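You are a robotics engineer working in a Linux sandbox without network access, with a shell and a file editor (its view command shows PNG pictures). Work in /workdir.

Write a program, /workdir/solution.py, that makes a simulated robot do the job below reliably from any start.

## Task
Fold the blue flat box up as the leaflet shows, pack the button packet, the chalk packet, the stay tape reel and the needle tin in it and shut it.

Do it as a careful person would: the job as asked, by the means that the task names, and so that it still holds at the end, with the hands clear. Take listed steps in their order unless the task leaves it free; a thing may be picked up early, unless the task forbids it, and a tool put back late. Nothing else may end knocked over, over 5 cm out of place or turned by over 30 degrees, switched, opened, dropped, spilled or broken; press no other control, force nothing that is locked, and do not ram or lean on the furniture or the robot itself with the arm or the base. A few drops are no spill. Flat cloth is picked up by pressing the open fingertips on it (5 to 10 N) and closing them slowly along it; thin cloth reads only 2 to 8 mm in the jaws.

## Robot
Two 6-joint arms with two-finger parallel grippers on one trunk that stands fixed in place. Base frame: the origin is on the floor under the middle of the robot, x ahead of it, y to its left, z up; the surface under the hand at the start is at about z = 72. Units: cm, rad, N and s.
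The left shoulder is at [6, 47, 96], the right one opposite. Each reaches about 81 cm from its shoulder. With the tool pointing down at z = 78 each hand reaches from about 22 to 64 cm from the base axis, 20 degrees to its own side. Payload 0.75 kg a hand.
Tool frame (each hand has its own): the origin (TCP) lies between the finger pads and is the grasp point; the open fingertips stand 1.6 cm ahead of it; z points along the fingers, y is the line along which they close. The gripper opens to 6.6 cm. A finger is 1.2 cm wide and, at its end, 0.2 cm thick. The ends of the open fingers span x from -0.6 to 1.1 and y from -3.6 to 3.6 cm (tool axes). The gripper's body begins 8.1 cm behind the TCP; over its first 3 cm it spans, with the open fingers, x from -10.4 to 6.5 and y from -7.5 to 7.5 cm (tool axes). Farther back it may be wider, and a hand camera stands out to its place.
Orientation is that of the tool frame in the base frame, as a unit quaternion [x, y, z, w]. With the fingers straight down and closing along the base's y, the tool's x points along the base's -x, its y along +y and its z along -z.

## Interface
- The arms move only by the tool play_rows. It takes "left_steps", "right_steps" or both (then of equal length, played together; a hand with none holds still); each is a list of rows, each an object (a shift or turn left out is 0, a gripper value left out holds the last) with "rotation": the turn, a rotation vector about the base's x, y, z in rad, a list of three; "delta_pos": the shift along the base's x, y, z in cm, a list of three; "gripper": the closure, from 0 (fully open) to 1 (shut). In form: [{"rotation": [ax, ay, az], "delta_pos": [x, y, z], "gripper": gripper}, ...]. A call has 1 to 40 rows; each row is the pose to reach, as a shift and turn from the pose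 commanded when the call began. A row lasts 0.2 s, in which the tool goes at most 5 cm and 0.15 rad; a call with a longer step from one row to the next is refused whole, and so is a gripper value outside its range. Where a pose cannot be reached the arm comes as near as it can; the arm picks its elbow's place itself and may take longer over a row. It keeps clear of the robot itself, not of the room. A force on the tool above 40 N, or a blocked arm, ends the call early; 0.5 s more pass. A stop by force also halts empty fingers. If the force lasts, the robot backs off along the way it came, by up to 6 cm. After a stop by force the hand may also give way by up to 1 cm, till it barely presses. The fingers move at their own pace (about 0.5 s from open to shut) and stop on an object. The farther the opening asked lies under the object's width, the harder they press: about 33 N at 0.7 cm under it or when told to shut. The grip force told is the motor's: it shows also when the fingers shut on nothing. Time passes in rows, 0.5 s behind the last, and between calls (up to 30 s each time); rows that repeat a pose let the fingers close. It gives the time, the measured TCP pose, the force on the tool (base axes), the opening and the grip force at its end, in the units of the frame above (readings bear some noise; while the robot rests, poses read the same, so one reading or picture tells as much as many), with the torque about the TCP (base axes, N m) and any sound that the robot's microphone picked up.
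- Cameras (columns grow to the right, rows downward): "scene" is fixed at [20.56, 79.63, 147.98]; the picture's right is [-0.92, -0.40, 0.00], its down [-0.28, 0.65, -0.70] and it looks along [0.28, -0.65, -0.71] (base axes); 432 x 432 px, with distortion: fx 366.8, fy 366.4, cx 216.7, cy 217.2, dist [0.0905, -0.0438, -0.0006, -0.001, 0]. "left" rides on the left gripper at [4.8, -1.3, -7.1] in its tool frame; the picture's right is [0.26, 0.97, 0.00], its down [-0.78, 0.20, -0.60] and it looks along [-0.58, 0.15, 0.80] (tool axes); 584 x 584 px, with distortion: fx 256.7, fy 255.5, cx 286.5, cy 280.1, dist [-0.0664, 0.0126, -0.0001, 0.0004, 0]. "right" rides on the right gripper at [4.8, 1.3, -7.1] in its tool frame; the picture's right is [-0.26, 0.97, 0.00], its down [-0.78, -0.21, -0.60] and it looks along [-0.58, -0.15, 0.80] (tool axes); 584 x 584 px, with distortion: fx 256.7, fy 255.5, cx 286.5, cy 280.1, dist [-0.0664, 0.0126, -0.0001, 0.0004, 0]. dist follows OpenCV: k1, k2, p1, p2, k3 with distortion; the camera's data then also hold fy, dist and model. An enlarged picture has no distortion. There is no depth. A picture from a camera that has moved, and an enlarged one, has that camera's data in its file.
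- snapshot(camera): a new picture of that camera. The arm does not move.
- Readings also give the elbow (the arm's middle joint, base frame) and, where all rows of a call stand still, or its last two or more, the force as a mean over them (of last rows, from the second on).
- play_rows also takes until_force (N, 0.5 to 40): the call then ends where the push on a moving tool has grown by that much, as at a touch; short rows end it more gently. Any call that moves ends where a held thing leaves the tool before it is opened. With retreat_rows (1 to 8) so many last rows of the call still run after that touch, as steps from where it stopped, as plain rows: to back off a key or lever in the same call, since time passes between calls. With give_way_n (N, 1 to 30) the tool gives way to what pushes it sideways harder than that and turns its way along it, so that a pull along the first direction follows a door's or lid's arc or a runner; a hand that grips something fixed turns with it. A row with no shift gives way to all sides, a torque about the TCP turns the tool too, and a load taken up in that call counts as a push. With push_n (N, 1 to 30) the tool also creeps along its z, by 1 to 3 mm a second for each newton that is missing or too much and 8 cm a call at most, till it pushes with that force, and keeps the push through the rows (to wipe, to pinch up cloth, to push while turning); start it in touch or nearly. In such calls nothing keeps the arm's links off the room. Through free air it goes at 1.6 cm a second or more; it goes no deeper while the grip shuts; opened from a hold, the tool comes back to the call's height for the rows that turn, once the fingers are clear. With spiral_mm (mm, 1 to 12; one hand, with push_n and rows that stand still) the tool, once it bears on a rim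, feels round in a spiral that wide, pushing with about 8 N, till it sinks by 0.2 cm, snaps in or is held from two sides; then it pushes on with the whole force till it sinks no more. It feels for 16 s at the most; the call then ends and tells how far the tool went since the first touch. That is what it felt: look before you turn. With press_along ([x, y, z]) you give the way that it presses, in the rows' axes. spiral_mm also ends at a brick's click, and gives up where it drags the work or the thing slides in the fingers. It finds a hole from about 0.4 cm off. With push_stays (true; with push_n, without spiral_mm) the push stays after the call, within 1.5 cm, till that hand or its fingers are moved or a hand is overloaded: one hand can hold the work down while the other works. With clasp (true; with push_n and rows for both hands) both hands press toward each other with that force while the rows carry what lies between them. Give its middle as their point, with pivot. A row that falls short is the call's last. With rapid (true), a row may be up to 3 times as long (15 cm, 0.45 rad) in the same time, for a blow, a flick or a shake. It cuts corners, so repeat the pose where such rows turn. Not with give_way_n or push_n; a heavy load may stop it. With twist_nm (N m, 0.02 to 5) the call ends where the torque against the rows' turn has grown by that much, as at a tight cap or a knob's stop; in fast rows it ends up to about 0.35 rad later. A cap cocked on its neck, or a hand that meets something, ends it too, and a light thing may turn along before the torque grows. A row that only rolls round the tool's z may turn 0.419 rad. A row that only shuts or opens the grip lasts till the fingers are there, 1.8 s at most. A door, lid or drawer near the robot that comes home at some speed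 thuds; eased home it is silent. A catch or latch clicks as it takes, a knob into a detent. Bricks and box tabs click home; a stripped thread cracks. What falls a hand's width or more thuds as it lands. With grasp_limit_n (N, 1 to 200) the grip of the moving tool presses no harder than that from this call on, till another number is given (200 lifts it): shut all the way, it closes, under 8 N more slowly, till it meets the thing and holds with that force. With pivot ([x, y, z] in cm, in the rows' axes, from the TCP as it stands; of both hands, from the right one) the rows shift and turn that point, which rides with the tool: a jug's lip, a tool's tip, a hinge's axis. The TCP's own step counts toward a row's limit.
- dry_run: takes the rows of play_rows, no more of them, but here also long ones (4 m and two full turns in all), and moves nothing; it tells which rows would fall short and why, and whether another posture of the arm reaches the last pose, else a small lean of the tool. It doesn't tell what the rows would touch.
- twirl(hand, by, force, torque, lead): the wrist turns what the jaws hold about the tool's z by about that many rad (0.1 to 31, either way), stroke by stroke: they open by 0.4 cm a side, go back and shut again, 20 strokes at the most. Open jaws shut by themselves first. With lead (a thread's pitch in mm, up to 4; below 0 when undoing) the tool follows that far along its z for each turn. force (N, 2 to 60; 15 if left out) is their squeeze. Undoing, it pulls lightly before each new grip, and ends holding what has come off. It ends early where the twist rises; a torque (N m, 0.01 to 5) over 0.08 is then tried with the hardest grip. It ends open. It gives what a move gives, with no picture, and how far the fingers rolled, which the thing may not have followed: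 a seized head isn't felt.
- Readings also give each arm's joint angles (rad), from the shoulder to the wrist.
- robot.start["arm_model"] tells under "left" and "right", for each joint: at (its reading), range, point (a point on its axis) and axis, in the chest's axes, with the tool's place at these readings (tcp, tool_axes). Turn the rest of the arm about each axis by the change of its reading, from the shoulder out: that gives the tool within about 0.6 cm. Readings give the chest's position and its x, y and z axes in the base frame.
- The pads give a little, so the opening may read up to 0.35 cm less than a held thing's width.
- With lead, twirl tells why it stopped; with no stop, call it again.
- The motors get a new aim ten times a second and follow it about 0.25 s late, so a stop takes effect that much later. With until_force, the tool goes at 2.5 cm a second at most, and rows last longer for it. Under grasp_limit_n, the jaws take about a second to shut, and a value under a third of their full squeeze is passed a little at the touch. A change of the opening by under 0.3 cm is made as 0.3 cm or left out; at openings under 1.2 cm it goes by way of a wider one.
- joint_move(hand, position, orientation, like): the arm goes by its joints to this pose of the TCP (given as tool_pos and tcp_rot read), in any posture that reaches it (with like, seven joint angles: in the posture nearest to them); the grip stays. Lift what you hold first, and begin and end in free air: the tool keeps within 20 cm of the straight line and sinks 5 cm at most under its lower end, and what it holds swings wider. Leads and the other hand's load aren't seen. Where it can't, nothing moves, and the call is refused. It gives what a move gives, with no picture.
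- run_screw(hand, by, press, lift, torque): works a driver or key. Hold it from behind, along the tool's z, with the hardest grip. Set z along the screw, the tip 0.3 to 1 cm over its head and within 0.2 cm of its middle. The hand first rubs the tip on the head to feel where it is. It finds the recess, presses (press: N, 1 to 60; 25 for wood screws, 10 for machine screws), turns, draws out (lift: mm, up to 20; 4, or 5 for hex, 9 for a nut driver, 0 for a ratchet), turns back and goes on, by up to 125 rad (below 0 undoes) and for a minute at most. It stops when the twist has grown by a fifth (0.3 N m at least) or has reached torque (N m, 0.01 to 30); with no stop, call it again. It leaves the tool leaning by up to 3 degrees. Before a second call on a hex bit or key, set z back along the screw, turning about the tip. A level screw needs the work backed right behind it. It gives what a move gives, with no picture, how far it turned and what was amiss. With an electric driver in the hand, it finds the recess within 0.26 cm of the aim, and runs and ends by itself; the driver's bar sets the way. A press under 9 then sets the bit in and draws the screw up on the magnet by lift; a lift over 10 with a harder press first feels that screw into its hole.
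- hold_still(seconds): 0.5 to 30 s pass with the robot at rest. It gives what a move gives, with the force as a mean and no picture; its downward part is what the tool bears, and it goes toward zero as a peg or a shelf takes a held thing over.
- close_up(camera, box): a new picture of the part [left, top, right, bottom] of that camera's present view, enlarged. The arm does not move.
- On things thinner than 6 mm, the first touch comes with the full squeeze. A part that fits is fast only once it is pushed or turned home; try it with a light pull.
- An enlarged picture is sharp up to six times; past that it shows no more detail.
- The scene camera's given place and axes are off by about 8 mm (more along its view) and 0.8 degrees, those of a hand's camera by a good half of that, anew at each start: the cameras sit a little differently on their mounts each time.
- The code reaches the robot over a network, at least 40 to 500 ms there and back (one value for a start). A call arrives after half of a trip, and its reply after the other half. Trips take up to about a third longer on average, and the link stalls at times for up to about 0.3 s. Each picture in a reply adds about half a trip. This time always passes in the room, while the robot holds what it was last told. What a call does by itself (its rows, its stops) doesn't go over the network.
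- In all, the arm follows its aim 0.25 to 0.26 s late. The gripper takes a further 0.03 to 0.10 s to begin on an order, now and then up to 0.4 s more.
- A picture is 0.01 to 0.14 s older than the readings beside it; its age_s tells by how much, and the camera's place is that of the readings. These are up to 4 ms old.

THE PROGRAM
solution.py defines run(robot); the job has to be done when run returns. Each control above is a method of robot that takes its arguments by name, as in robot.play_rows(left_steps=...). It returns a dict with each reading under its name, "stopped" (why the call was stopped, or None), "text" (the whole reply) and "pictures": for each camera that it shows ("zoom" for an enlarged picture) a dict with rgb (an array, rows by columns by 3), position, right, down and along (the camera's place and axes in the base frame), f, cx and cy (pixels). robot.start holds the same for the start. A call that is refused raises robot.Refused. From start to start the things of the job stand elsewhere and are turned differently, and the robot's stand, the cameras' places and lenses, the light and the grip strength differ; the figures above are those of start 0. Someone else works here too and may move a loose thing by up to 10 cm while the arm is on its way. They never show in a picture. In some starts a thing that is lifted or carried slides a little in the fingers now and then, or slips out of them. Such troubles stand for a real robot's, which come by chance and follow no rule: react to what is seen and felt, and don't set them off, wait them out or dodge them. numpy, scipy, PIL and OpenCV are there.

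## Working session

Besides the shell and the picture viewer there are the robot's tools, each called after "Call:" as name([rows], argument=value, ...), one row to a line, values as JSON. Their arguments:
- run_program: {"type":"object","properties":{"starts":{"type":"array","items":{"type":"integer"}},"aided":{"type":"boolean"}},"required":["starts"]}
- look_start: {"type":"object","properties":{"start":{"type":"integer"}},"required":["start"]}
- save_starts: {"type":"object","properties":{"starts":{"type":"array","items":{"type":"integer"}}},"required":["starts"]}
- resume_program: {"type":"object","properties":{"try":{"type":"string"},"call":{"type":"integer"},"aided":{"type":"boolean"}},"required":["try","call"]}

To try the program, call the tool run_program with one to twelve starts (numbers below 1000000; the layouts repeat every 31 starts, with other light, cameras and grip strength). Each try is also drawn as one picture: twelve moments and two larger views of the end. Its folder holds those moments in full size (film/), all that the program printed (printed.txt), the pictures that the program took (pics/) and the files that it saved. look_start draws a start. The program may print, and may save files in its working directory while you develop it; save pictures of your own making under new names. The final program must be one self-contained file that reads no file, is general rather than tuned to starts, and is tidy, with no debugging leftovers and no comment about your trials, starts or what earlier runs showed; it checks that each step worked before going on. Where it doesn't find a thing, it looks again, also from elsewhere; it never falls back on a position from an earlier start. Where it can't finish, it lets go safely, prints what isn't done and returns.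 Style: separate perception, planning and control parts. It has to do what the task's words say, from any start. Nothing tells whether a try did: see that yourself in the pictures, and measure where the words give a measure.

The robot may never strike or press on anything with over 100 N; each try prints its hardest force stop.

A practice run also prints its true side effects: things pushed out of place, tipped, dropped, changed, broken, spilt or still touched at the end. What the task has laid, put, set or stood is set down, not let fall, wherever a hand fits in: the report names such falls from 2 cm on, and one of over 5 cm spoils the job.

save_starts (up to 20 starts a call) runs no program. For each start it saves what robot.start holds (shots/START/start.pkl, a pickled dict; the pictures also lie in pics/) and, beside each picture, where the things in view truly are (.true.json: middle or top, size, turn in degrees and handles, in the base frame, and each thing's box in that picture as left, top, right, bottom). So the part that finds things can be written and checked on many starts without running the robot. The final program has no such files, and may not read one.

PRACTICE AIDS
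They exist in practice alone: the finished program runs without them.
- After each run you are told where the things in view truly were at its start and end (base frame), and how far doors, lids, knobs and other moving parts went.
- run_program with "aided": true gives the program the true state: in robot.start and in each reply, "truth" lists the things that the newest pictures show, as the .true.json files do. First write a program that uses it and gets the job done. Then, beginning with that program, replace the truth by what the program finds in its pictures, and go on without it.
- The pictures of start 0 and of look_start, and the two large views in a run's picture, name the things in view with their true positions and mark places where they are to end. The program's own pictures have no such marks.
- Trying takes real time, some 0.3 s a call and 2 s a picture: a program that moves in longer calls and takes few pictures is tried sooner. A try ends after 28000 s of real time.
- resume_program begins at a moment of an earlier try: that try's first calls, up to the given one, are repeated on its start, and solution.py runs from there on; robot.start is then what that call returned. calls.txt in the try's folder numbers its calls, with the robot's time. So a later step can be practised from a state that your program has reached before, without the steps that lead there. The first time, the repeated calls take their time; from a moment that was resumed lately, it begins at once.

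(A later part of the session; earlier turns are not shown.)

```bash
cd /workdir; cat src/j_moves.py
```

```text
# ---------------------------------------------------------------- planning: the folding moves

FLIPS = (1, -1)
LOWEST_PINCH, RAISED = 43.0, 33.0
SPRUNG = {"front wall": 52.0, "wall top": 58.0, "inner wall": 35.0, "left side": 85.0, "right side": 85.0}


def rest_after(peak, held=False):
    """The angle to which a crease springs back; it keeps more of a fold that is held for a while."""
    return max(0.0, (0.66 if held else 0.57) * (peak - 13))


def between(a, b, share):
    return Carton(a.pose.toward(b.pose, share),
                  {name: a.angles[name] + share * (b.angles[name] - a.angles[name]) for name in FOLDS})


def morph(*cartons, step=6.0):
    """States that lead through the given ones, at most so many degrees apart."""
    states = [cartons[0]]
    for a, b in zip(cartons, cartons[1:]):
        change = max([abs(a.angles[name] - b.angles[name]) for name in FOLDS] + [6 * pose_gap(a.pose, b.pose)])
        states += [between(a, b, share) for share in np.linspace(0, 1, int(change / step) + 2)[1:]]
    return states


class Hold:
    """A pinch on a panel: the point of its rim, the way in from there, how deep, and any extra thickness."""

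    def __init__(self, panel, rim, inward, depth, thickness=0.0):
        self.panel, self.depth, self.thickness = panel, depth, thickness
        self.rim, self.inward = np.array([*rim, thickness / 2]), unit([*inward, 0.0])

    def pose(self, carton, flip):
        return carton.placements()[self.panel] @ tool_at(self.rim + self.depth * self.inward, self.inward, flip * EZ)

    def point(self, carton):
        return carton.placements()[self.panel](self.rim)


def end_hold(name, depth):
    panel = PANELS[name]
    return Hold(name, (panel.hinge + panel.length * panel.out)[:2], -panel.out[:2], depth)


def ear_hold(name):
    panel = PANELS[name]
    side = np.sign(panel.hinge[0])
    return Hold(name, (side * 13.7, panel.hinge[1] + 3.4 * panel.out[1]), (-side, 0), 2.0)


def wall_hold(depth):
    return Hold("front wall", (0, -12.1), (0, 1), depth, thickness=0.7)


class Leg:
    """A stretch of a pinched move: its states, the force to bear down with, and a press and a pause at its end."""

    def __init__(self, states, bear=None, lift=None, stage=5, press=None, pause=0.0):
        self.states, self.bear, self.lift, self.stage, self.press, self.pause = states, bear, lift, stage, press, pause


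def pinch_way(carton, hold, flip, legs, beyond=(), **details):
    """Pinch the panel and lead it along the legs; one that lies lower than they begin is scooped up first."""
    states = [state for leg in legs for state in leg.states]
    first, lying = (hold.pose(state, flip) for state in (states[0], carton))
    tip, across = np.array([TIP_X, 0, TIP_Z]), first.R[:, 1]
    scoop = (hold.point(carton) - lying(tip)) @ across
    entry = first.shifted(lying(tip) - first(tip) + across * scoop / 2)
    poses = [entry] + [hold.pose(state, flip) for state in states] + [pose for pose, _ in beyond]
    return Way(poses, [carton] + states + [state for _, state in beyond], hold.depth + 3, hold=hold, flip=flip,
               legs=legs, opening=max(2.0, 1.6 + abs(scoop)) + hold.thickness, **details)


def pry_pose(crease, inset, lean, opening, flip, lift=0.0):
    """One fingertip stands on the parent panel by the crease, the other by the rim of the panel to be raised."""
    across, up = np.array([cosd(lean), 0, sind(lean)]), np.array([-sind(lean), 0, cosd(lean)])
    return crease @ tool_at(np.array([-inset, 0, CARD / 2 + lift]) + across * opening / 2, -up, flip * across)


def pry_course(length, inset, angle, leans):
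    """The panel's angle and the fingers' opening at each lean, if its rim does not slip on the finger."""
    angles = np.arange(angle, 140.0, 0.5)
    span = np.array([inset + length * cosd(angles), length * sind(angles) - CARD / 2])
    seat = span[:, 0] @ [-sind(leans[0]), cosd(leans[0])]
    openings = np.sqrt(np.maximum((span ** 2).sum(0) - seat ** 2, 0.01))
    needed = np.maximum.accumulate(np.degrees(np.arctan2(span[1], span[0]) - np.arctan2(seat, openings)))
    return np.interp(leans, needed, angles), np.interp(leans, needed, openings)


def pry_ways(carton, name):
    """Clamp the panel's rim against a finger that holds its parent down, and lean the hand over that finger."""
    crease, angle, length = carton.crease(name), carton.angles[name], PANELS[name].length
    inset = min(1.4, 5.6 - length) if angle < 8 else min(2.0, 5.9 - length * cosd(angle))
    ways = []
    for last, cost in ((45, 0.0), (34, 0.3)):
        leans = np.linspace(-np.degrees(CARD / (inset + length)) if angle < 8 else -0.7, last, 7)
        angles, openings = pry_course(length, inset, angle, leans)
        ways += [Way([pry_pose(crease, inset, *key, flip) for key in zip(leans, openings)],
                     [carton.changed({name: reached}) for reached in angles], cost=cost, name=name, crease=crease,
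                     inset=inset, flip=flip, leans=leans, openings=openings) for flip in FLIPS]
    return ways


def entries(name, angle):
    """Angles at which a pinch may take a panel that lies at this one, each with its deepest hold and its cost."""
    length = PANELS[name].length
    options = [(max(angle, LOWEST_PINCH), 0.0)] + [(angle + slant, slant ** 2 / 4000) for slant in (22, 38)
                                                   if angle + slant < 92]
    depths = [(length * sind(angle) - 0.75) / (sind(entry) * cosd(entry - angle)) for entry, _ in options]
    return [(end_hold(name, min(length - 1.4, depth)), *option) for depth, option in zip(depths, options)]


def bend_ways(carton, name, peak, pause=0.0):
    """Pinch a panel at its far rim and fold it to the peak, the table taking the load."""
    top = carton.changed({name: peak})
    rest = carton.changed({name: max(carton.angles[name], rest_after(peak, pause > 0), LOWEST_PINCH)})
    return [pinch_way(carton, hold, flip, [Leg(morph(carton.changed({name: entry}), top), bear=6, pause=pause),
                                           Leg(morph(top, rest), bear=5, stage=20)], cost=cost)
            for hold, entry, cost in entries(name, carton.angles[name]) for flip in FLIPS]


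def ear_ways(carton, name, peak=156.0):
    """Twist an ear in; its side is leant out meanwhile, so that the carton digs in rather than turns along."""
    side, angle = PANELS[name].parent, carton.angles[name]
    leant = carton.changed({side: 66.0, name: angle + 15})
    top = leant.changed({name: peak})
    legs = [Leg(morph(carton, leant, top), bear=6, pause=15.0),
            Leg(morph(top, carton.changed({name: rest_after(peak - 10, True)})), bear=4, stage=20)]
    return [pinch_way(carton, ear_hold(name), flip, legs) for flip in FLIPS]


def pitched(carton, wall, angle):
    """The tray tipped over a wall's crease, with that wall flat on the table."""
    crease = carton.crease(wall)
    return carton.changed({wall: angle}, Pose.about(crease.p, crease.R[:, 1] * np.radians(angle)) @ carton.pose)


def propped(carton, pitch, slope):
    """The tray tipped forward and raised, standing on the far end of its sloping front flaps."""
    crease = carton.crease("front wall")
    length = sum(PANELS[name].length for name in lineage("inner wall"))
    hinge = crease([length * (1 - cosd(slope)), 0, length * sind(slope)])
    tipped = Pose(hinge - crease.p) @ Pose.about(crease.p, crease.R[:, 1] * np.radians(pitch))
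    return carton.changed({"front wall": pitch - slope}, tipped @ carton.pose)


def front_wall_ways(carton, peak=88.0):
    """Hold a side, stand the tray on the end of its front flaps and press it down, which folds the front wall up."""
    angle = carton.angles["front wall"]
    rise = [propped(carton, *key) for key in np.linspace((0, -angle), (45 + angle, 45), 9)]
    keys = np.vstack([np.linspace((45 + angle, 45), (peak - 6, 32), 8), np.linspace((peak - 6, 32), (peak, 0), 7)[1:]])
    rest = rest_after(peak + 4, True)
    back = [pitched(carton, "front wall", pitch) for pitch in np.linspace(peak, rest, 5)]
    legs = [Leg(rise, stage=8), Leg([propped(carton, *key) for key in keys], stage=3, press=18, pause=10.0),
            Leg(back + [state.changed({"front wall": rest}) for state in (
                pitched(carton, "front wall", pitch) for pitch in np.linspace(rest, 0, 8)[1:])], lift=0.3, stage=20)]
    ways = []
    for name, side in (("left side", -1), ("right side", 1)):
        for slant in (35, 45):
            inward, depth = np.array([-side * cosd(slant), -sind(slant)]), 2.0 / cosd(slant)
            hold = Hold(name, np.array([side * 11.85, -5.9]) - depth * inward, inward, depth)
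            ways += [pinch_way(carton, hold, flip, legs) for flip in FLIPS]
    return ways


def wall_top_fold_ways(carton):
    """Pinch the inner wall and the wall top as one, and fold them over against the sloping front wall."""
    wall = max(carton.angles["front wall"], 45.0)
    top = carton.changed({"front wall": 62.0, "wall top": 90.0, "inner wall": 0.0})
    rest = top.changed({"front wall": wall, "wall top": rest_after(85, True)})
    legs = [Leg(morph(carton, top), bear=9, lift=0.0, stage=4, pause=8.0), Leg(morph(top, rest), stage=20)]
    return [pinch_way(carton, end_hold("inner wall", 5.0), flip, legs) for flip in FLIPS]


def back_wall_ways(carton, peak=88.0):
    """Hold the double wall and tip the tray up over the back wall, which stays on the table."""
    rest = rest_after(peak)
    rise = [pitched(carton, "back wall", pitch).changed({"back wall": max(pitch, carton.angles["back wall"])})
            for pitch in np.linspace(0, peak, 17)]
    back = [pitched(carton, "back wall", pitch).changed({"back wall": max(pitch, rest)})
            for pitch in np.linspace(peak, 0, 14)]
    legs = [Leg(rise[:4], stage=3), Leg(rise[3:], bear=12, stage=2, pause=15.0), Leg(back, lift=0.3, stage=20)]
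    return [pinch_way(carton, wall_hold(3.2), flip, legs) for flip in FLIPS]


def fork_pose(crease, flip, finger, point, elevation, opening, lean=0.0):
    """The outer (1) or inner (-1) fingertip is at the point (outward, up) of a section across the crease.

    The hand may lean along the crease; then it is a corner of the fingertip that is at the point.
    """
    across = np.array([sind(elevation), 0, cosd(elevation)])
    ahead = np.array([cosd(elevation), 0, -sind(elevation)])
    middle = np.array([point[0], 0, point[1]]) - finger * across * opening / 2 - 0.5 * sind(abs(lean)) * ahead
    return crease @ tool_at(middle, turn_deg(across, lean) @ ahead, -flip * across)


def rolled_front(carton, total):
    """The upright front wall with its inner wall turned so far from lying flat."""
    top = np.interp(total, [90, 160, 200, 240, 270], [0, 55, 72, 85, 90])
    return carton.changed({"front wall": 90.0, "wall top": top, "inner wall": total - 90 - top})


def on_inner_wall(total, out):
    """The point (outward, up) on the rolled inner wall's upper face, so far from its crease."""
    carton = rolled_front(Carton(Pose()), total)
    point = carton.placements()["inner wall"](PANELS["inner wall"].hinge + [0, -out, -CARD / 2])
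    return carton.crease("front wall").inverse()(point)[[0, 2]]


# The pinch is eased into a push: finger at work, turn of the inner wall, place on it, tool's elevation, opening.
ROLL_KEYS = [(1, 163, 2.55, 17, 0.3), (1, 179, 2.5, 22, 1.6), (1, 184, 2.4, 45, 2.7), (1, 187, 2.4, 70, 3.0),
             (1, 191, 2.4, 94, 3.0), (1, 191, 2.4, 88, 0.0), (-1, 191, 2.5, 62, 0.0), (-1, 192, 2.6, 64, 2.8),
             (-1, 195, 2.8, 74, 6.2), (-1, 203, 3.0, 92, 6.2), (-1, 216, 3.0, 96, 4.8), (-1, 231, 3.3, 92, 3.3),
             (-1, 245, 4.15, 90, 2.7)]


def roll_ways(carton):
    """Pinch the inner wall, lead it over the ears, then push it down with one finger while the other backs the wall."""
    crease, over = carton.crease("front wall"), rolled_front(carton, ROLL_KEYS[0][1])
    legs = [Leg(morph(carton, over), lift=0.0, stage=5, press=11)]
    ways = []
    for flip in FLIPS:
        keys = [(finger, on_inner_wall(total, out), elevation, opening)
                for finger, total, out, elevation, opening in ROLL_KEYS]
        beyond = [(fork_pose(crease, flip, *key), rolled_front(carton, row[1])) for key, row in zip(keys, ROLL_KEYS)]
        ways.append(pinch_way(carton, end_hold("inner wall", 1.9), flip, legs, beyond, keys=keys, crease=crease))
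    return ways


def squeeze_ways(carton):
    """Straddle the double wall low down."""
    crease = carton.crease("front wall")
    return [Way([fork_pose(crease, flip, 1, (CARD / 2, 0.8), 90, 1.0)], [carton], 6.5, flip=flip, crease=crease)
            for flip in FLIPS]


def wall_top_ways(carton):
    """Stand both fingertips on the top of the double wall."""
    crease = carton.crease("front wall")
    return [Way([crease @ tool_at(np.array([-0.7, 0, 5.5]), -EZ, flip * EY)], [carton], 4.0) for flip in FLIPS]


def slid(carton, goal, about_yaw):
    """The carton's poses on the way to the goal, turning by about so much."""
    middle = rim_points(carton).mean(0)
    travel = (goal @ carton.pose.inverse())(middle) - middle
    yaw = about_yaw + wrap_deg(goal.yaw - carton.pose.yaw - about_yaw)
    shares = np.linspace(0, 1, int(max(abs(yaw) / 6, np.linalg.norm(travel) / 1.5)) + 2)
    return [Pose(shift, R) @ carton.pose for R, shift in zip(*slide(carton, travel, yaw, shares))]


def carry_ways(carton, goal, yaw):
    """Slide the carton to the goal, holding it by the double wall or a raised side."""
    grips = [entry for name in SIDES if carton.angles[name] > RAISED for entry in entries(name, carton.angles[name])]
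    if is_rolled(carton):
        grips = [(wall_hold(2.5), carton.angles["front wall"], -0.2)] + grips
    poses, ways = slid(carton, goal, yaw), []
    for hold, entry, cost in grips:
        low, upright = {hold.panel: entry}, {hold.panel: entry if entry > 72 else 85.0}
        legs = [Leg(morph(carton.changed(low), carton.changed(upright)), stage=20),
                Leg([carton.changed(upright, pose) for pose in poses], lift=0.3, stage=40),
                Leg(morph(carton.changed(upright, goal), carton.changed(low, goal)), lift=0.15, stage=20)]
        ways += [pinch_way(carton, hold, flip, legs, cost=cost, carrying=hold.pose(legs[1].states[0], flip))
                 for flip in FLIPS]
    return ways


def drag_ways(carton, goal, yaw):
    """Slide the blank to the goal, without turning it, by pressing on its floor."""
    poses = slid(carton, goal, yaw)
    tools = [tool_at(EZ * CARD / 2, -EZ, across) for across in (EX, -EX, EY, -EY)]
    return [Way([pose @ tool for pose in poses], [carton.changed(pose=pose) for pose in poses],
                carrying=carton.pose @ tool) for tool in tools]


# ---------------------------------------------------------------- planning: the leaflet's steps

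class Move:
    """One handling of the carton: the skill that does it, how to plan it, and the folds that it should leave."""

    def __init__(self, skill, name, plan, outcome, goal=None):
        self.skill, self.name, self.plan, self.outcome, self.goal = skill, name, plan, outcome, goal
        self.key = (skill, name)


def flap_moves(carton, tries, name, wanted, peak):
    """What a flap needs next; each try that falls short makes a little less do."""
    angle = carton.angles[name]
    if angle < RAISED:
        return [Move("pry", name, lambda c: pry_ways(c, name), {name: 20 if angle < 8 else 42})]
    if angle < wanted - 3 * tries["pinch", name]:
        return [Move("pinch", name, lambda c: bend_ways(c, name, peak, 30.0), {name: rest_after(peak, True)})]
    return []


def due_moves(carton, tries, locked):
    """The moves, in any order, that the first unfinished step of the folding calls for."""
    angles = carton.angles
    if not is_rolled(carton):
        sides = [move for name in SIDES for move in flap_moves(carton, tries, name, 82, 141)]
        ears = [Move("pinch", name, lambda c, name=name: ear_ways(c, name), {name: 88}) for name in EARS
                if angles[name] < (86 if "back" in name else 78) - 3 * tries["pinch", name]]
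        slope = sum(angles[name] for name in lineage("inner wall"))
        if slope < 30 and sides + ears:
            return sides or ears
        if slope < 36:
            return [Move("pinch", "front wall", front_wall_ways, {"front wall": 51})]
        if slope < angles["front wall"] + 22:
            return [Move("pinch", "wall top", wall_top_fold_ways, {"front wall": 44, "wall top": 55})]
        return [Move("roll", "inner wall", roll_ways, LOCKED)]
    if not locked and tries["press", "wall top"] > tries["squeeze", "inner wall"]:
        return [Move("squeeze", "inner wall", squeeze_ways, LOCKED)]
    if not locked:
        return [Move("press", "wall top", wall_top_ways, LOCKED)]
    flaps = [move for name in WINGS for move in flap_moves(carton, tries, name, 84, 141)]
    flaps += flap_moves(carton, tries, "lid flap", 55, 110)
    if flaps and angles["back wall"] < 20:
        return flaps
    if angles["back wall"] < 28:
        return [Move("pinch", "back wall", back_wall_ways, {"back wall": 40})]
    return []


def foreseen(carton, tries, locked, first, count):
    """The first move and those likely to follow it, each with the carton as it will find it."""
    sequence, tries, move = [], tries.copy(), first
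    while move and len(sequence) < count:
        sequence.append((move, carton))
        carton, locked = carton.changed(move.outcome), locked or move.skill == "press"
        tries[move.key] += 1
        due = due_moves(carton, tries, locked)
        move = min(due, key=lambda other: other.name != move.name, default=None)
    return sequence


def site_scores(sites, linkage, sequences):
    """Scores each site by how many moves of some sequence, from the first on, it suits."""
    scores = np.zeros(len(sites.yaws))
    for sequence in sequences:
        ease, score = np.ones(len(scores)), np.zeros(len(scores))
        for index, (move, carton) in enumerate(sequence):
            ease = np.minimum(ease, sites.ease(move.plan(carton), linkage, ease > 0.1))
            score += np.clip(ease / 0.5, 0, 1) * (1.0 if index else 3.0)
        scores = np.maximum(scores, score)
    return scores


def relocation(carton, room, linkage, start, rate):
    """The move that takes the carton to the site that is rated best, or on the way there; None if there is none."""
    for skill, plan, sites in (("pinch", carry_ways, Sites(carton, room)), ("drag", drag_ways, Sites(carton, room, [0]))):
        tools = [way.carrying for way in plan(carton, carton.pose, 0) if easiest([way], linkage, room, start)[2] > 0]
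        scores = rate(sites) if tools and len(sites.yaws) else np.zeros(1)
        if scores.max() < 0.5:
            continue
        best = np.argmax(scores - 0.005 * sites.distances())
        nearness = -0.01 * sites.distances(sites.travels[best], sites.yaws[best])
        merits = np.where(scores > 0.5, scores - 0.005 * sites.distances(), nearness)
        access = sites.access(tools, linkage)
        merits = np.where(access > 0.1, merits + np.minimum(access, 0.4), -np.inf)
        for index in np.argsort(-merits)[:8]:
            goal, yaw = sites.pose(index), sites.yaws[index]
            if access[index] > 0.1 and easiest(plan(carton, goal, yaw), linkage, room, start)[2] > 0.05:
                return Move(skill, "floor", lambda c: plan(c, goal, yaw), {}, goal)
    return None


def next_move(carton, tries, locked, room, linkage, start):
    """The due move that is easiest where the carton lies, else a relocation; None when all folding is done."""
    due = due_moves(carton, tries, locked)
    if not due:
        return None
    eases = [easiest(move.plan(carton), linkage, room, start)[2] for move in due]
    move = next((move for move, ease in zip(due, eases) if ease > 0.2), None)
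    if move is None:
        sequences = [foreseen(carton, tries, locked, first, 7) for first in due[:2]]
        move = relocation(carton, room, linkage, start, lambda sites: site_scores(sites, linkage, sequences))
    if move is None and max(eases) < 0:
        raise Trouble(f"there is no room to work on the {due[0].name}")
    return move or due[np.argmax(eases)]
```

```bash
cd /workdir; cat src/a_base.py src/b_carton.py src/c_robot.py; cat tmp/t.py
```

```text
import copy
from collections import Counter
from contextlib import suppress
from itertools import combinations, islice, permutations

import cv2
import numpy as np
from scipy.spatial.transform import Rotation


class Trouble(Exception):
    """A step did not work out."""


# ---------------------------------------------------------------- geometry

EX, EY, EZ = np.eye(3)


def unit(v):
    v = np.asarray(v, float)
    return v / np.linalg.norm(v)


def turn(rotvec):
    return cv2.Rodrigues(np.asarray(rotvec, float))[0]


def turn_deg(axis, degrees):
    return turn(unit(axis) * np.radians(degrees))


def rotvec_of(matrix):
    return Rotation.from_matrix(matrix).as_rotvec()


def sind(degrees):
    return np.sin(np.radians(degrees))


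def cosd(degrees):
    return np.cos(np.radians(degrees))


def wrap_deg(degrees):
    return (degrees + 180.0) % 360.0 - 180.0


def axes_from(z, y):
    """The frame with this z whose y is as near as may be to the given one."""
    z = unit(z)
    y = unit(np.asarray(y, float) - z * np.dot(y, z))
    return np.column_stack([np.cross(y, z), y, z])


class Pose:
    """A rigid placement: position p and axes R."""

    def __init__(self, p=(0, 0, 0), R=None):
        self.p = np.array(p, float)
        self.R = np.eye(3) if R is None else np.array(R, float)

    def __matmul__(self, other):
        return Pose(self.p + self.R @ other.p, self.R @ other.R)

    def __call__(self, points):
        return np.asarray(points, float) @ self.R.T + self.p

    def inverse(self):
        return Pose(-self.R.T @ self.p, self.R.T)

    def shifted(self, shift):
        return Pose(self.p + shift, self.R)

    def toward(self, other, share):
        spin = turn(share * rotvec_of(other.R @ self.R.T))
        return Pose(self.p + share * (other.p - self.p), spin @ self.R)

    @property
    def yaw(self):
        return np.degrees(np.arctan2(self.R[1, 0], self.R[0, 0]))

    @staticmethod
    def about(point, rotvec):
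        R = turn(rotvec)
        return Pose(point - R @ point, R)


def anticlockwise(polygon):
    polygon = np.array(polygon, float)
    return polygon if cv2.contourArea(np.float32(polygon), True) > 0 else polygon[::-1]


def inside_polygon(points, polygon):
    """Which of the 2D points lie in the convex, counter-clockwise polygon, as depth inside it."""
    along = np.roll(polygon, -1, 0) - polygon
    inward = np.column_stack([-along[:, 1], along[:, 0]]) / np.linalg.norm(along, axis=1)[:, None]
    return (points @ inward.T - (polygon * inward).sum(1)).min(1)


def pose_gap(a, b):
    """Distance in cm, with a degree of turn counting as a millimetre."""
    return float(np.hypot(np.linalg.norm(a.p - b.p), 0.1 * np.degrees(np.linalg.norm(rotvec_of(a.R @ b.R.T)))))


def densified(poses, step, turn_step=None):
    """The way through the poses, less the first, in steps of at most so many cm and a matching turn."""
    path = []
    for a, b in zip(poses, poses[1:]):
        angle = np.linalg.norm(rotvec_of(a.R @ b.R.T))
        count = int(max(np.linalg.norm(b.p - a.p) / step, angle / (turn_step or min(0.12, 0.12 * step)))) + 1
        path += [a.toward(b, share) for share in np.arange(1, count + 1) / count]
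    return path


# ---------------------------------------------------------------- the carton's design

TABLE_Z = 72.0
CARD = 0.3


class Panel:
    """One stiff piece of the blank, in the blank's flat coordinates (x across, y toward the lid)."""

    def __init__(self, parent, hinge, out, outline):
        self.parent = parent
        self.hinge = np.array([*hinge, 0.0])
        self.out = np.array([*out, 0.0])
        self.axis = np.cross(self.out, EZ)
        self.outline = anticlockwise(outline)
        self.length = float((self.outline @ self.out[:2]).max() - self.hinge @ self.out)


def mirrored(points, sign):
    return [(sign * x, y) for x, y in points]


def both_halves(points):
    return list(points) + mirrored(points, -1)[::-1]


def design_panels():
    panels = {
        "floor": Panel(None, (0, 0), (0, 1), both_halves([(9.15, -7.4), (9.15, 7.4)])),
        "front wall": Panel("floor", (0, -7.4), (0, -1), both_halves([(9.2, -12.1), (9.2, -7.4)])),
        "wall top": Panel("front wall", (0, -12.1), (0, -1), both_halves([(8.8, -12.8), (8.8, -12.1)])),
        "inner wall": Panel("wall top", (0, -12.8), (0, -1), both_halves([(8.55, -17.27), (8.83, -12.8)])),
        "back wall": Panel("floor", (0, 7.4), (0, 1), both_halves([(9.15, 7.4), (9.15, 12.1)])),
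        "lid": Panel("back wall", (0, 12.1), (0, 1), both_halves([(8.75, 12.1), (8.75, 25.85)])),
        "lid flap": Panel("lid", (0, 25.85), (0, 1), both_halves([(8.2, 25.85), (7.15, 29.85)])),
    }
    for name, s in (("left", -1), ("right", 1)):
        panels[name + " side"] = Panel("floor", (s * 9.15, 0), (s, 0), mirrored(
            [(9.15, -7.05), (13.85, -7.05), (13.85, 7.05), (9.15, 7.05)], s))
        panels[name + " front ear"] = Panel(name + " side", (s * 11.55, -7.05), (0, -1), mirrored(
            [(9.45, -7.05), (9.45, -13.05), (12.7, -13.05), (13.7, -11.0), (13.7, -7.05)], s))
        panels[name + " back ear"] = Panel(name + " side", (s * 11.55, 7.05), (0, 1), mirrored(
            [(9.5, 7.05), (13.7, 7.05), (13.7, 10.5), (12.7, 12.45), (9.5, 12.45)], s))
        panels[name + " lid wing"] = Panel("lid", (s * 8.7, 20.3), (s, 0), mirrored(
            [(8.7, 12.7), (9.4, 12.8), (10.2, 13.3), (11.0, 14.2), (11.8, 15.4), (12.6, 17.0),
             (12.6, 23.7), (8.7, 25.2)], s))
    return panels


PANELS = design_panels()
FOLDS = [name for name in PANELS if name != "floor"]
TAB_SPAN = (3.2, 6.85)
SLOTS = [np.array(mirrored([(3.2, -6.95), (6.85, -6.95), (6.85, -6.5), (3.2, -6.5)], s)) for s in (-1, 1)]


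def lineage(name):
    """The creases between the floor and this panel."""
    return [] if name == "floor" else lineage(PANELS[name].parent) + [name]


SIDES, EARS, WINGS = ([name for name in FOLDS if name.endswith(kind)] for kind in ("side", "ear", "wing"))
LOCKED = {name: 90.0 for name in lineage("inner wall") + SIDES + [ear for ear in EARS if "front" in ear]}


def is_rolled(carton):
    """The front wall stays upright only when its inner wall is rolled down over the ears."""
    return carton.angles["front wall"] > 79


def hinge_frame(name, along=0.0):
    """In flat coordinates: origin on the crease, x out over the panel, z out of its inner face."""
    panel = PANELS[name]
    return Pose(panel.hinge + along * panel.axis, np.column_stack([panel.out, -panel.axis, EZ]))


class Carton:
    """Where the carton is (pose of its floor's mid-plane) and how far each crease is folded."""

    def __init__(self, pose, angles=None):
        self.pose = pose
        self.angles = {name: 0.0 for name in FOLDS}
        self.angles.update(angles or {})

    @staticmethod
    def on_table(x, y, yaw, angles=None):
        return Carton(Pose([x, y, TABLE_Z + CARD / 2], turn_deg(EZ, yaw)), angles)

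    def changed(self, angles=None, pose=None):
        return Carton(pose or self.pose, {**self.angles, **(angles or {})})

    def placements(self):
        """For each panel, the pose that takes its flat coordinates to the base frame."""
        placed = {"floor": self.pose}
        for name in FOLDS:
            panel = PANELS[name]
            placed[name] = placed[panel.parent] @ Pose.about(panel.hinge, panel.axis * np.radians(self.angles[name]))
        return placed

    def crease(self, name, along=0.0):
        """The crease's frame in the base frame, as it rides on the parent panel."""
        return self.placements()[PANELS[name].parent] @ hinge_frame(name, along)

    def corners(self):
        placed = self.placements()
        return {name: placed[name](np.pad(PANELS[name].outline, ((0, 0), (0, 1)))) for name in PANELS}


# ---------------------------------------------------------------- the things to be packed

ITEM_HEIGHT = 1.7


class Item:
    """A thing to pack: its size, the range of its tints, and where it lies (pose of the middle of its foot)."""

    def __init__(self, name, length, width, green, yellow):
        self.name, self.length, self.width, self.green, self.yellow = name, length, width, green, yellow
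        self.is_round, self.pose, self.place = length == width, None, None

    def has_tint(self, tint):
        low, high = zip(self.green, self.yellow)
        return ((tint > low) & (tint < high)).all(-1)

    def outline(self, count=40):
        """Points round the rim, and the outward direction at each."""
        if self.is_round:
            normals = spin(2, np.arange(count) * 2 * np.pi / count)[..., 0]
            return normals * self.width / 2, normals
        normals = np.repeat([EX, EY, -EX, -EY], count // 4, axis=0)
        along = np.cross(EZ, normals) * np.tile(np.linspace(-0.85, 0.85, count // 4), 4)[:, None]
        return (normals + along) * [self.length / 2, self.width / 2, 0], normals


def wanted_items():
    return [Item("button packet", 5.2, 3.8, (-3.0, -0.42), (-0.5, 3.0)),
            Item("needle tin", 4.1, 4.1, (0.2, 3.0), (-0.6, 0.6)),
            Item("chalk packet", 4.8, 4.2, (-0.3, 0.12), (-0.1, 3.0)),
            Item("stay tape reel", 4.4, 4.4, (-0.2, 0.1), (-0.3, 0.25))]


# ---------------------------------------------------------------- the robot's design

JOINTS = [0, 1, 3, 4, 5, 6]
JOINT_STIFFNESS = np.array([45.0, 265.0, 227.0, 30.0, 45.0, 10.0])
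ROW_SHIFT, ROW_TURN = 4.8, 0.145
FULL_OPENING = 6.6
TIP_X, TIP_Z = 0.3, 1.6
FINGER_SECTIONS = [(TIP_Z, -0.2, 0.8, 0.2), (-2.5, -1.1, 1.9, 1.7), (-6.6, -1.8, 3.2, 3.3)]


def finger_corners(opening, side):
    """Corners of one wedge-shaped finger in the tool frame, from the tip back."""
    return np.array([[x, side * (opening / 2 + out), z] for z, low, high, thick in FINGER_SECTIONS
                     for x, out in ((high, 0), (low, 0), (low, thick), (high, thick))])


def spin(axis, angles):
    """Turns about the y (1) or z (2) axis for an array of angles."""
    a, b = (axis + 1) % 3, (axis + 2) % 3
    R = np.zeros(np.shape(angles) + (3, 3))
    R[..., axis, axis] = 1
    R[..., a, a] = R[..., b, b] = np.cos(angles)
    R[..., b, a] = np.sin(angles)
    R[..., a, b] = -R[..., b, a]
    return R


class Linkage:
    """An arm with a swivel, two pitch joints and a roll-pitch-roll wrist."""

    def __init__(self, model, chest):
        points, at = np.array(model["point"])[JOINTS], np.array(model["at"])[JOINTS]
        self.low, self.high = np.array(model["range"])[JOINTS].T
        self.sense = np.sign(model["axis"][0][2])
        self.shoulder = points[1] + chest
        self.upper = (spin(2, self.sense * at[0]) @ spin(1, at[1])).T @ (points[2] - points[1]) * [1, 0, 1]
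        self.fore = np.linalg.norm(points[4] - points[2])
        self.hand = np.linalg.norm(model["tcp"] - points[4])

    def chain(self, q):
        """The tool's pose, with a point on each joint's axis and that axis."""
        R, point, points, axes = np.eye(3), self.shoulder, [], []
        links = [0 * EZ, self.upper, self.fore * EZ, 0 * EZ, 0 * EZ, self.hand * EZ]
        for angle, axis, link in zip(q, self.sense * np.outer([1, 0, 0, 1, 0, 1], EZ) + np.outer(
                [0, 1, 1, 0, 1, 0], EY), links):
            points.append(point)
            axes.append(R @ axis)
            R = R @ turn(axis * angle)
            point = point + R @ link
        return Pose(point, R), np.array(points), np.array(axes)

    def tool(self, q):
        return self.chain(q)[0]

    def solve(self, p, R):
        """Joint angles for arrays of poses (elbow up, wrist bent forward) and the spare reach in cm."""
        span = p - self.hand * R[..., 2] - self.shoulder
        far, upper = np.linalg.norm(span, axis=-1), np.linalg.norm(self.upper)
        bearing = np.arctan2(span[..., 1], span[..., 0])
        slope = np.arctan2(np.hypot(span[..., 0], span[..., 1]), span[..., 2])
        rise = np.arccos(np.clip((upper ** 2 + far ** 2 - self.fore ** 2) / (2 * upper * far), -1, 1))
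        fall = np.arccos(np.clip((self.fore ** 2 + far ** 2 - upper ** 2) / (2 * self.fore * far), -1, 1))
        pitch = slope - rise - np.arctan2(self.upper[0], self.upper[2])
        M = np.swapaxes(spin(2, bearing) @ spin(1, slope + fall), -1, -2) @ R
        q = np.stack([self.sense * bearing, pitch, slope + fall - pitch,
                      self.sense * np.arctan2(M[..., 1, 2], M[..., 0, 2]),
                      np.arccos(np.clip(M[..., 2, 2], -1, 1)),
                      self.sense * np.arctan2(M[..., 2, 1], -M[..., 2, 0])], -1)
        return q, upper + self.fore - far

    @staticmethod
    def flipped(q):
        """The other wrist posture for the same pose."""
        q = q * [1, 1, 1, 1, -1, 1] + [0, 0, 0, np.pi, 0, np.pi]
        return (q + np.pi) % (2 * np.pi) - np.pi

    def nearest(self, q, like):
        """Of the postures equal to q, the one nearest to like; rolls may come out past their limits."""
        options = [like + (option - like + np.pi) % (2 * np.pi) - np.pi for option in (q, self.flipped(q))]
        first = np.abs(options[0] - like).sum(-1) <= np.abs(options[1] - like).sum(-1)
        return np.where(first[..., None], *options)

    def track(self, p, R, start):
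        """Joint angles along paths (second last axis of p), carried on from the start posture."""
        q, spare = self.solve(p, R)
        for step in range(q.shape[-2]):
            q[..., step, :] = start = self.nearest(q[..., step, :], start)
        return q, spare

    def slack(self, q):
        return np.minimum(q - self.low, self.high - q).min(-1)
import zlib,pickle,glob,sys,types,json,time
exec(''.join(open(f).read() for f in sorted(glob.glob('/workdir/src/*.py'))))
np.set_printoptions(precision=2,suppress=True,linewidth=190)
def bench(run,name):
    r=(str(run).split('s')+['*'])[:2]
    f=glob.glob(f'/workdir/runs/{int(r[0]):03d}_start{r[1]}/ck_{name}_*.pk?')[0]; d=open(f,'rb').read(); d=pickle.loads(d if f[-1]=='l' else zlib.decompress(d)); B=Job(types.SimpleNamespace(start=d['start']))
    B.body.readings.update(d['readings']); t=B.tracker; t.errors=d['errors']; t.cov=d['cov']; t.carton=Carton(Pose(*d['carton'][0]),d['carton'][1]); B.room.__dict__.update(d['room']); B.extra=d['extra']; m=d.get('more')
    if m: B.tries=Counter(m['tries']); B.body.clicks=m['clicks']; B.board=Pose(*m['board']) if m['board'] else None
    for i,(a,b) in zip(B.items,(m or {}).get('items',[])): i.pose=a and Pose(*a); i.place=b and Pose(*b)
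    return B
def shot(s):
    st=pickle.load(open(f'/workdir/shots/{s}/start.pkl','rb')); B=Job(types.SimpleNamespace(start=st)); T={}
    for f in glob.glob(f'/workdir/shots/{s}/pics/*.true.json'):
        d=json.load(open(f)); d=d if isinstance(d,list) else d.get('things',d)
        for t in d: T[t['name']]=t
    b=T['blue flat box']; B.tracker.carton=Carton.on_table(*b['centre'][:2],b['yaw']); B.T=T
    B.room.learn(bare_table(B.tracker,[B.first['scene']]),B.carton); return B
def survey_pics(run):
    r=(str(run).split('s')+['*'])[:2]
    return [Picture(c,d,j) for c,j,d in pickle.load(open(glob.glob(f'/workdir/runs/{int(r[0]):03d}_start{r[1]}/pics.pkl')[0],'rb'))]
def truth(s):
    T={}
    for f in glob.glob(f'/workdir/shots/{s}/pics/*.true.json'):
        d=json.load(open(f)); d=d if isinstance(d,list) else d.get('things',d)
        for t in d: T[t['name']]=t
    return T
def topview(a): return np.ascontiguousarray(a[::-1,::-1].swapaxes(0,1)[::1,:])
def layout(s):
    B=shot(s); T=B.T; bd=T.get('trimmings board') or dict(centre=np.mean([T[n]['centre'] for n in('button packet','chalk packet')],0),yaw=T['chalk packet']['yaw']); P=Pose(bd['centre'],turn_deg(EZ,bd['yaw'])); e=B.room.edge
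    bare=bare_table(B.tracker,[B.first['scene']])|np.uint8((GRID_X>e)&(GRID_X<max(64,e+43))&(GRID_Y<50)&(GRID_Y>bd['centre'][1]-14))
    bare[covered_cells([P(rectangle(17,17))])>0]=0; B.room=Room(); B.room.learn(bare,B.carton); B.board=P; B.note_board(2.2); return B

def rdir(run):
    r=(str(run).split('s')+['*'])[:2]; return glob.glob(f'/workdir/runs/{int(r[0]):03d}_start{r[1]}')[0]
def calls(run): return pickle.load(open(rdir(run)+'/calls.pkl','rb'))
def load_pic(f,cam,j):
    d=json.load(open(f[:-3]+'json')); d['rgb']=cv2.imread(f)[...,::-1].copy(); return Picture(cam,d,j)
def run_pics(run,lo,hi,B=None):
    "pictures of calls lo..hi (calls.txt numbering), fingers hidden if B is given"
    fs=[f for f in sorted(glob.glob(rdir(run)+'/pics/*.png'),key=lambda f:int(f.split('/')[-1].split('_')[0])) if not f.split('/')[-1].startswith('000')]; out=[]; R={}; k=0
    for n,(c,a,r) in enumerate(calls(run),1):
        R.update(r)
        if c in('snapshot','close_up'):
            if lo<=n<=hi:
                cam=a['camera']; p=load_pic(fs[k],cam,None if cam=='scene' else np.array(R[cam+'_joint angles'])[JOINTS]); p.n=n; p.file=fs[k]
                if cam!='scene':
                    p.opening=R[cam+'_grip_width']
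                    if B: p.hide_fingers(B.tracker.mount(cam),p.opening,6)
                out.append(p)
            k+=1
    return out
def first_pics(run,B):
    o=[load_pic(rdir(run)+f'/pics/000_{c}.png',c,None if c=='scene' else B.first[c].joints) for c in('scene','left')]; o[1].hide_fingers(B.tracker.mount('left'),6.6,20); return o
def draw(pic,tr,carton=None):
    im=pic.rgb.copy(); cam=tr.camera(pic)[0]; ch,pts,J,e=edge_evidence(pic,cam,carton or tr.carton,3)
    for uv,m in zip(pic.project(pts,cam),e): cv2.circle(im,tuple(int(v) for v in uv*16),24,(255,255,0) if abs(m)<2.5 else (255,0,0),-1,cv2.LINE_AA,4)
    return im
def sheet(ims,c=4,s=400):
    ims=[cv2.resize(np.uint8(i),(s,s),interpolation=cv2.INTER_AREA) for i in ims]; ims+=[ims[0]*0]*(-len(ims)%c)
    cv2.imwrite('/workdir/tmp/s.png',np.vstack([np.hstack(ims[i:i+c]) for i in range(0,len(ims),c)])[...,::-1])
RUNS=['70s62','70s67','79s68','79s72','80s63','80s71','80s74','80s79']
```

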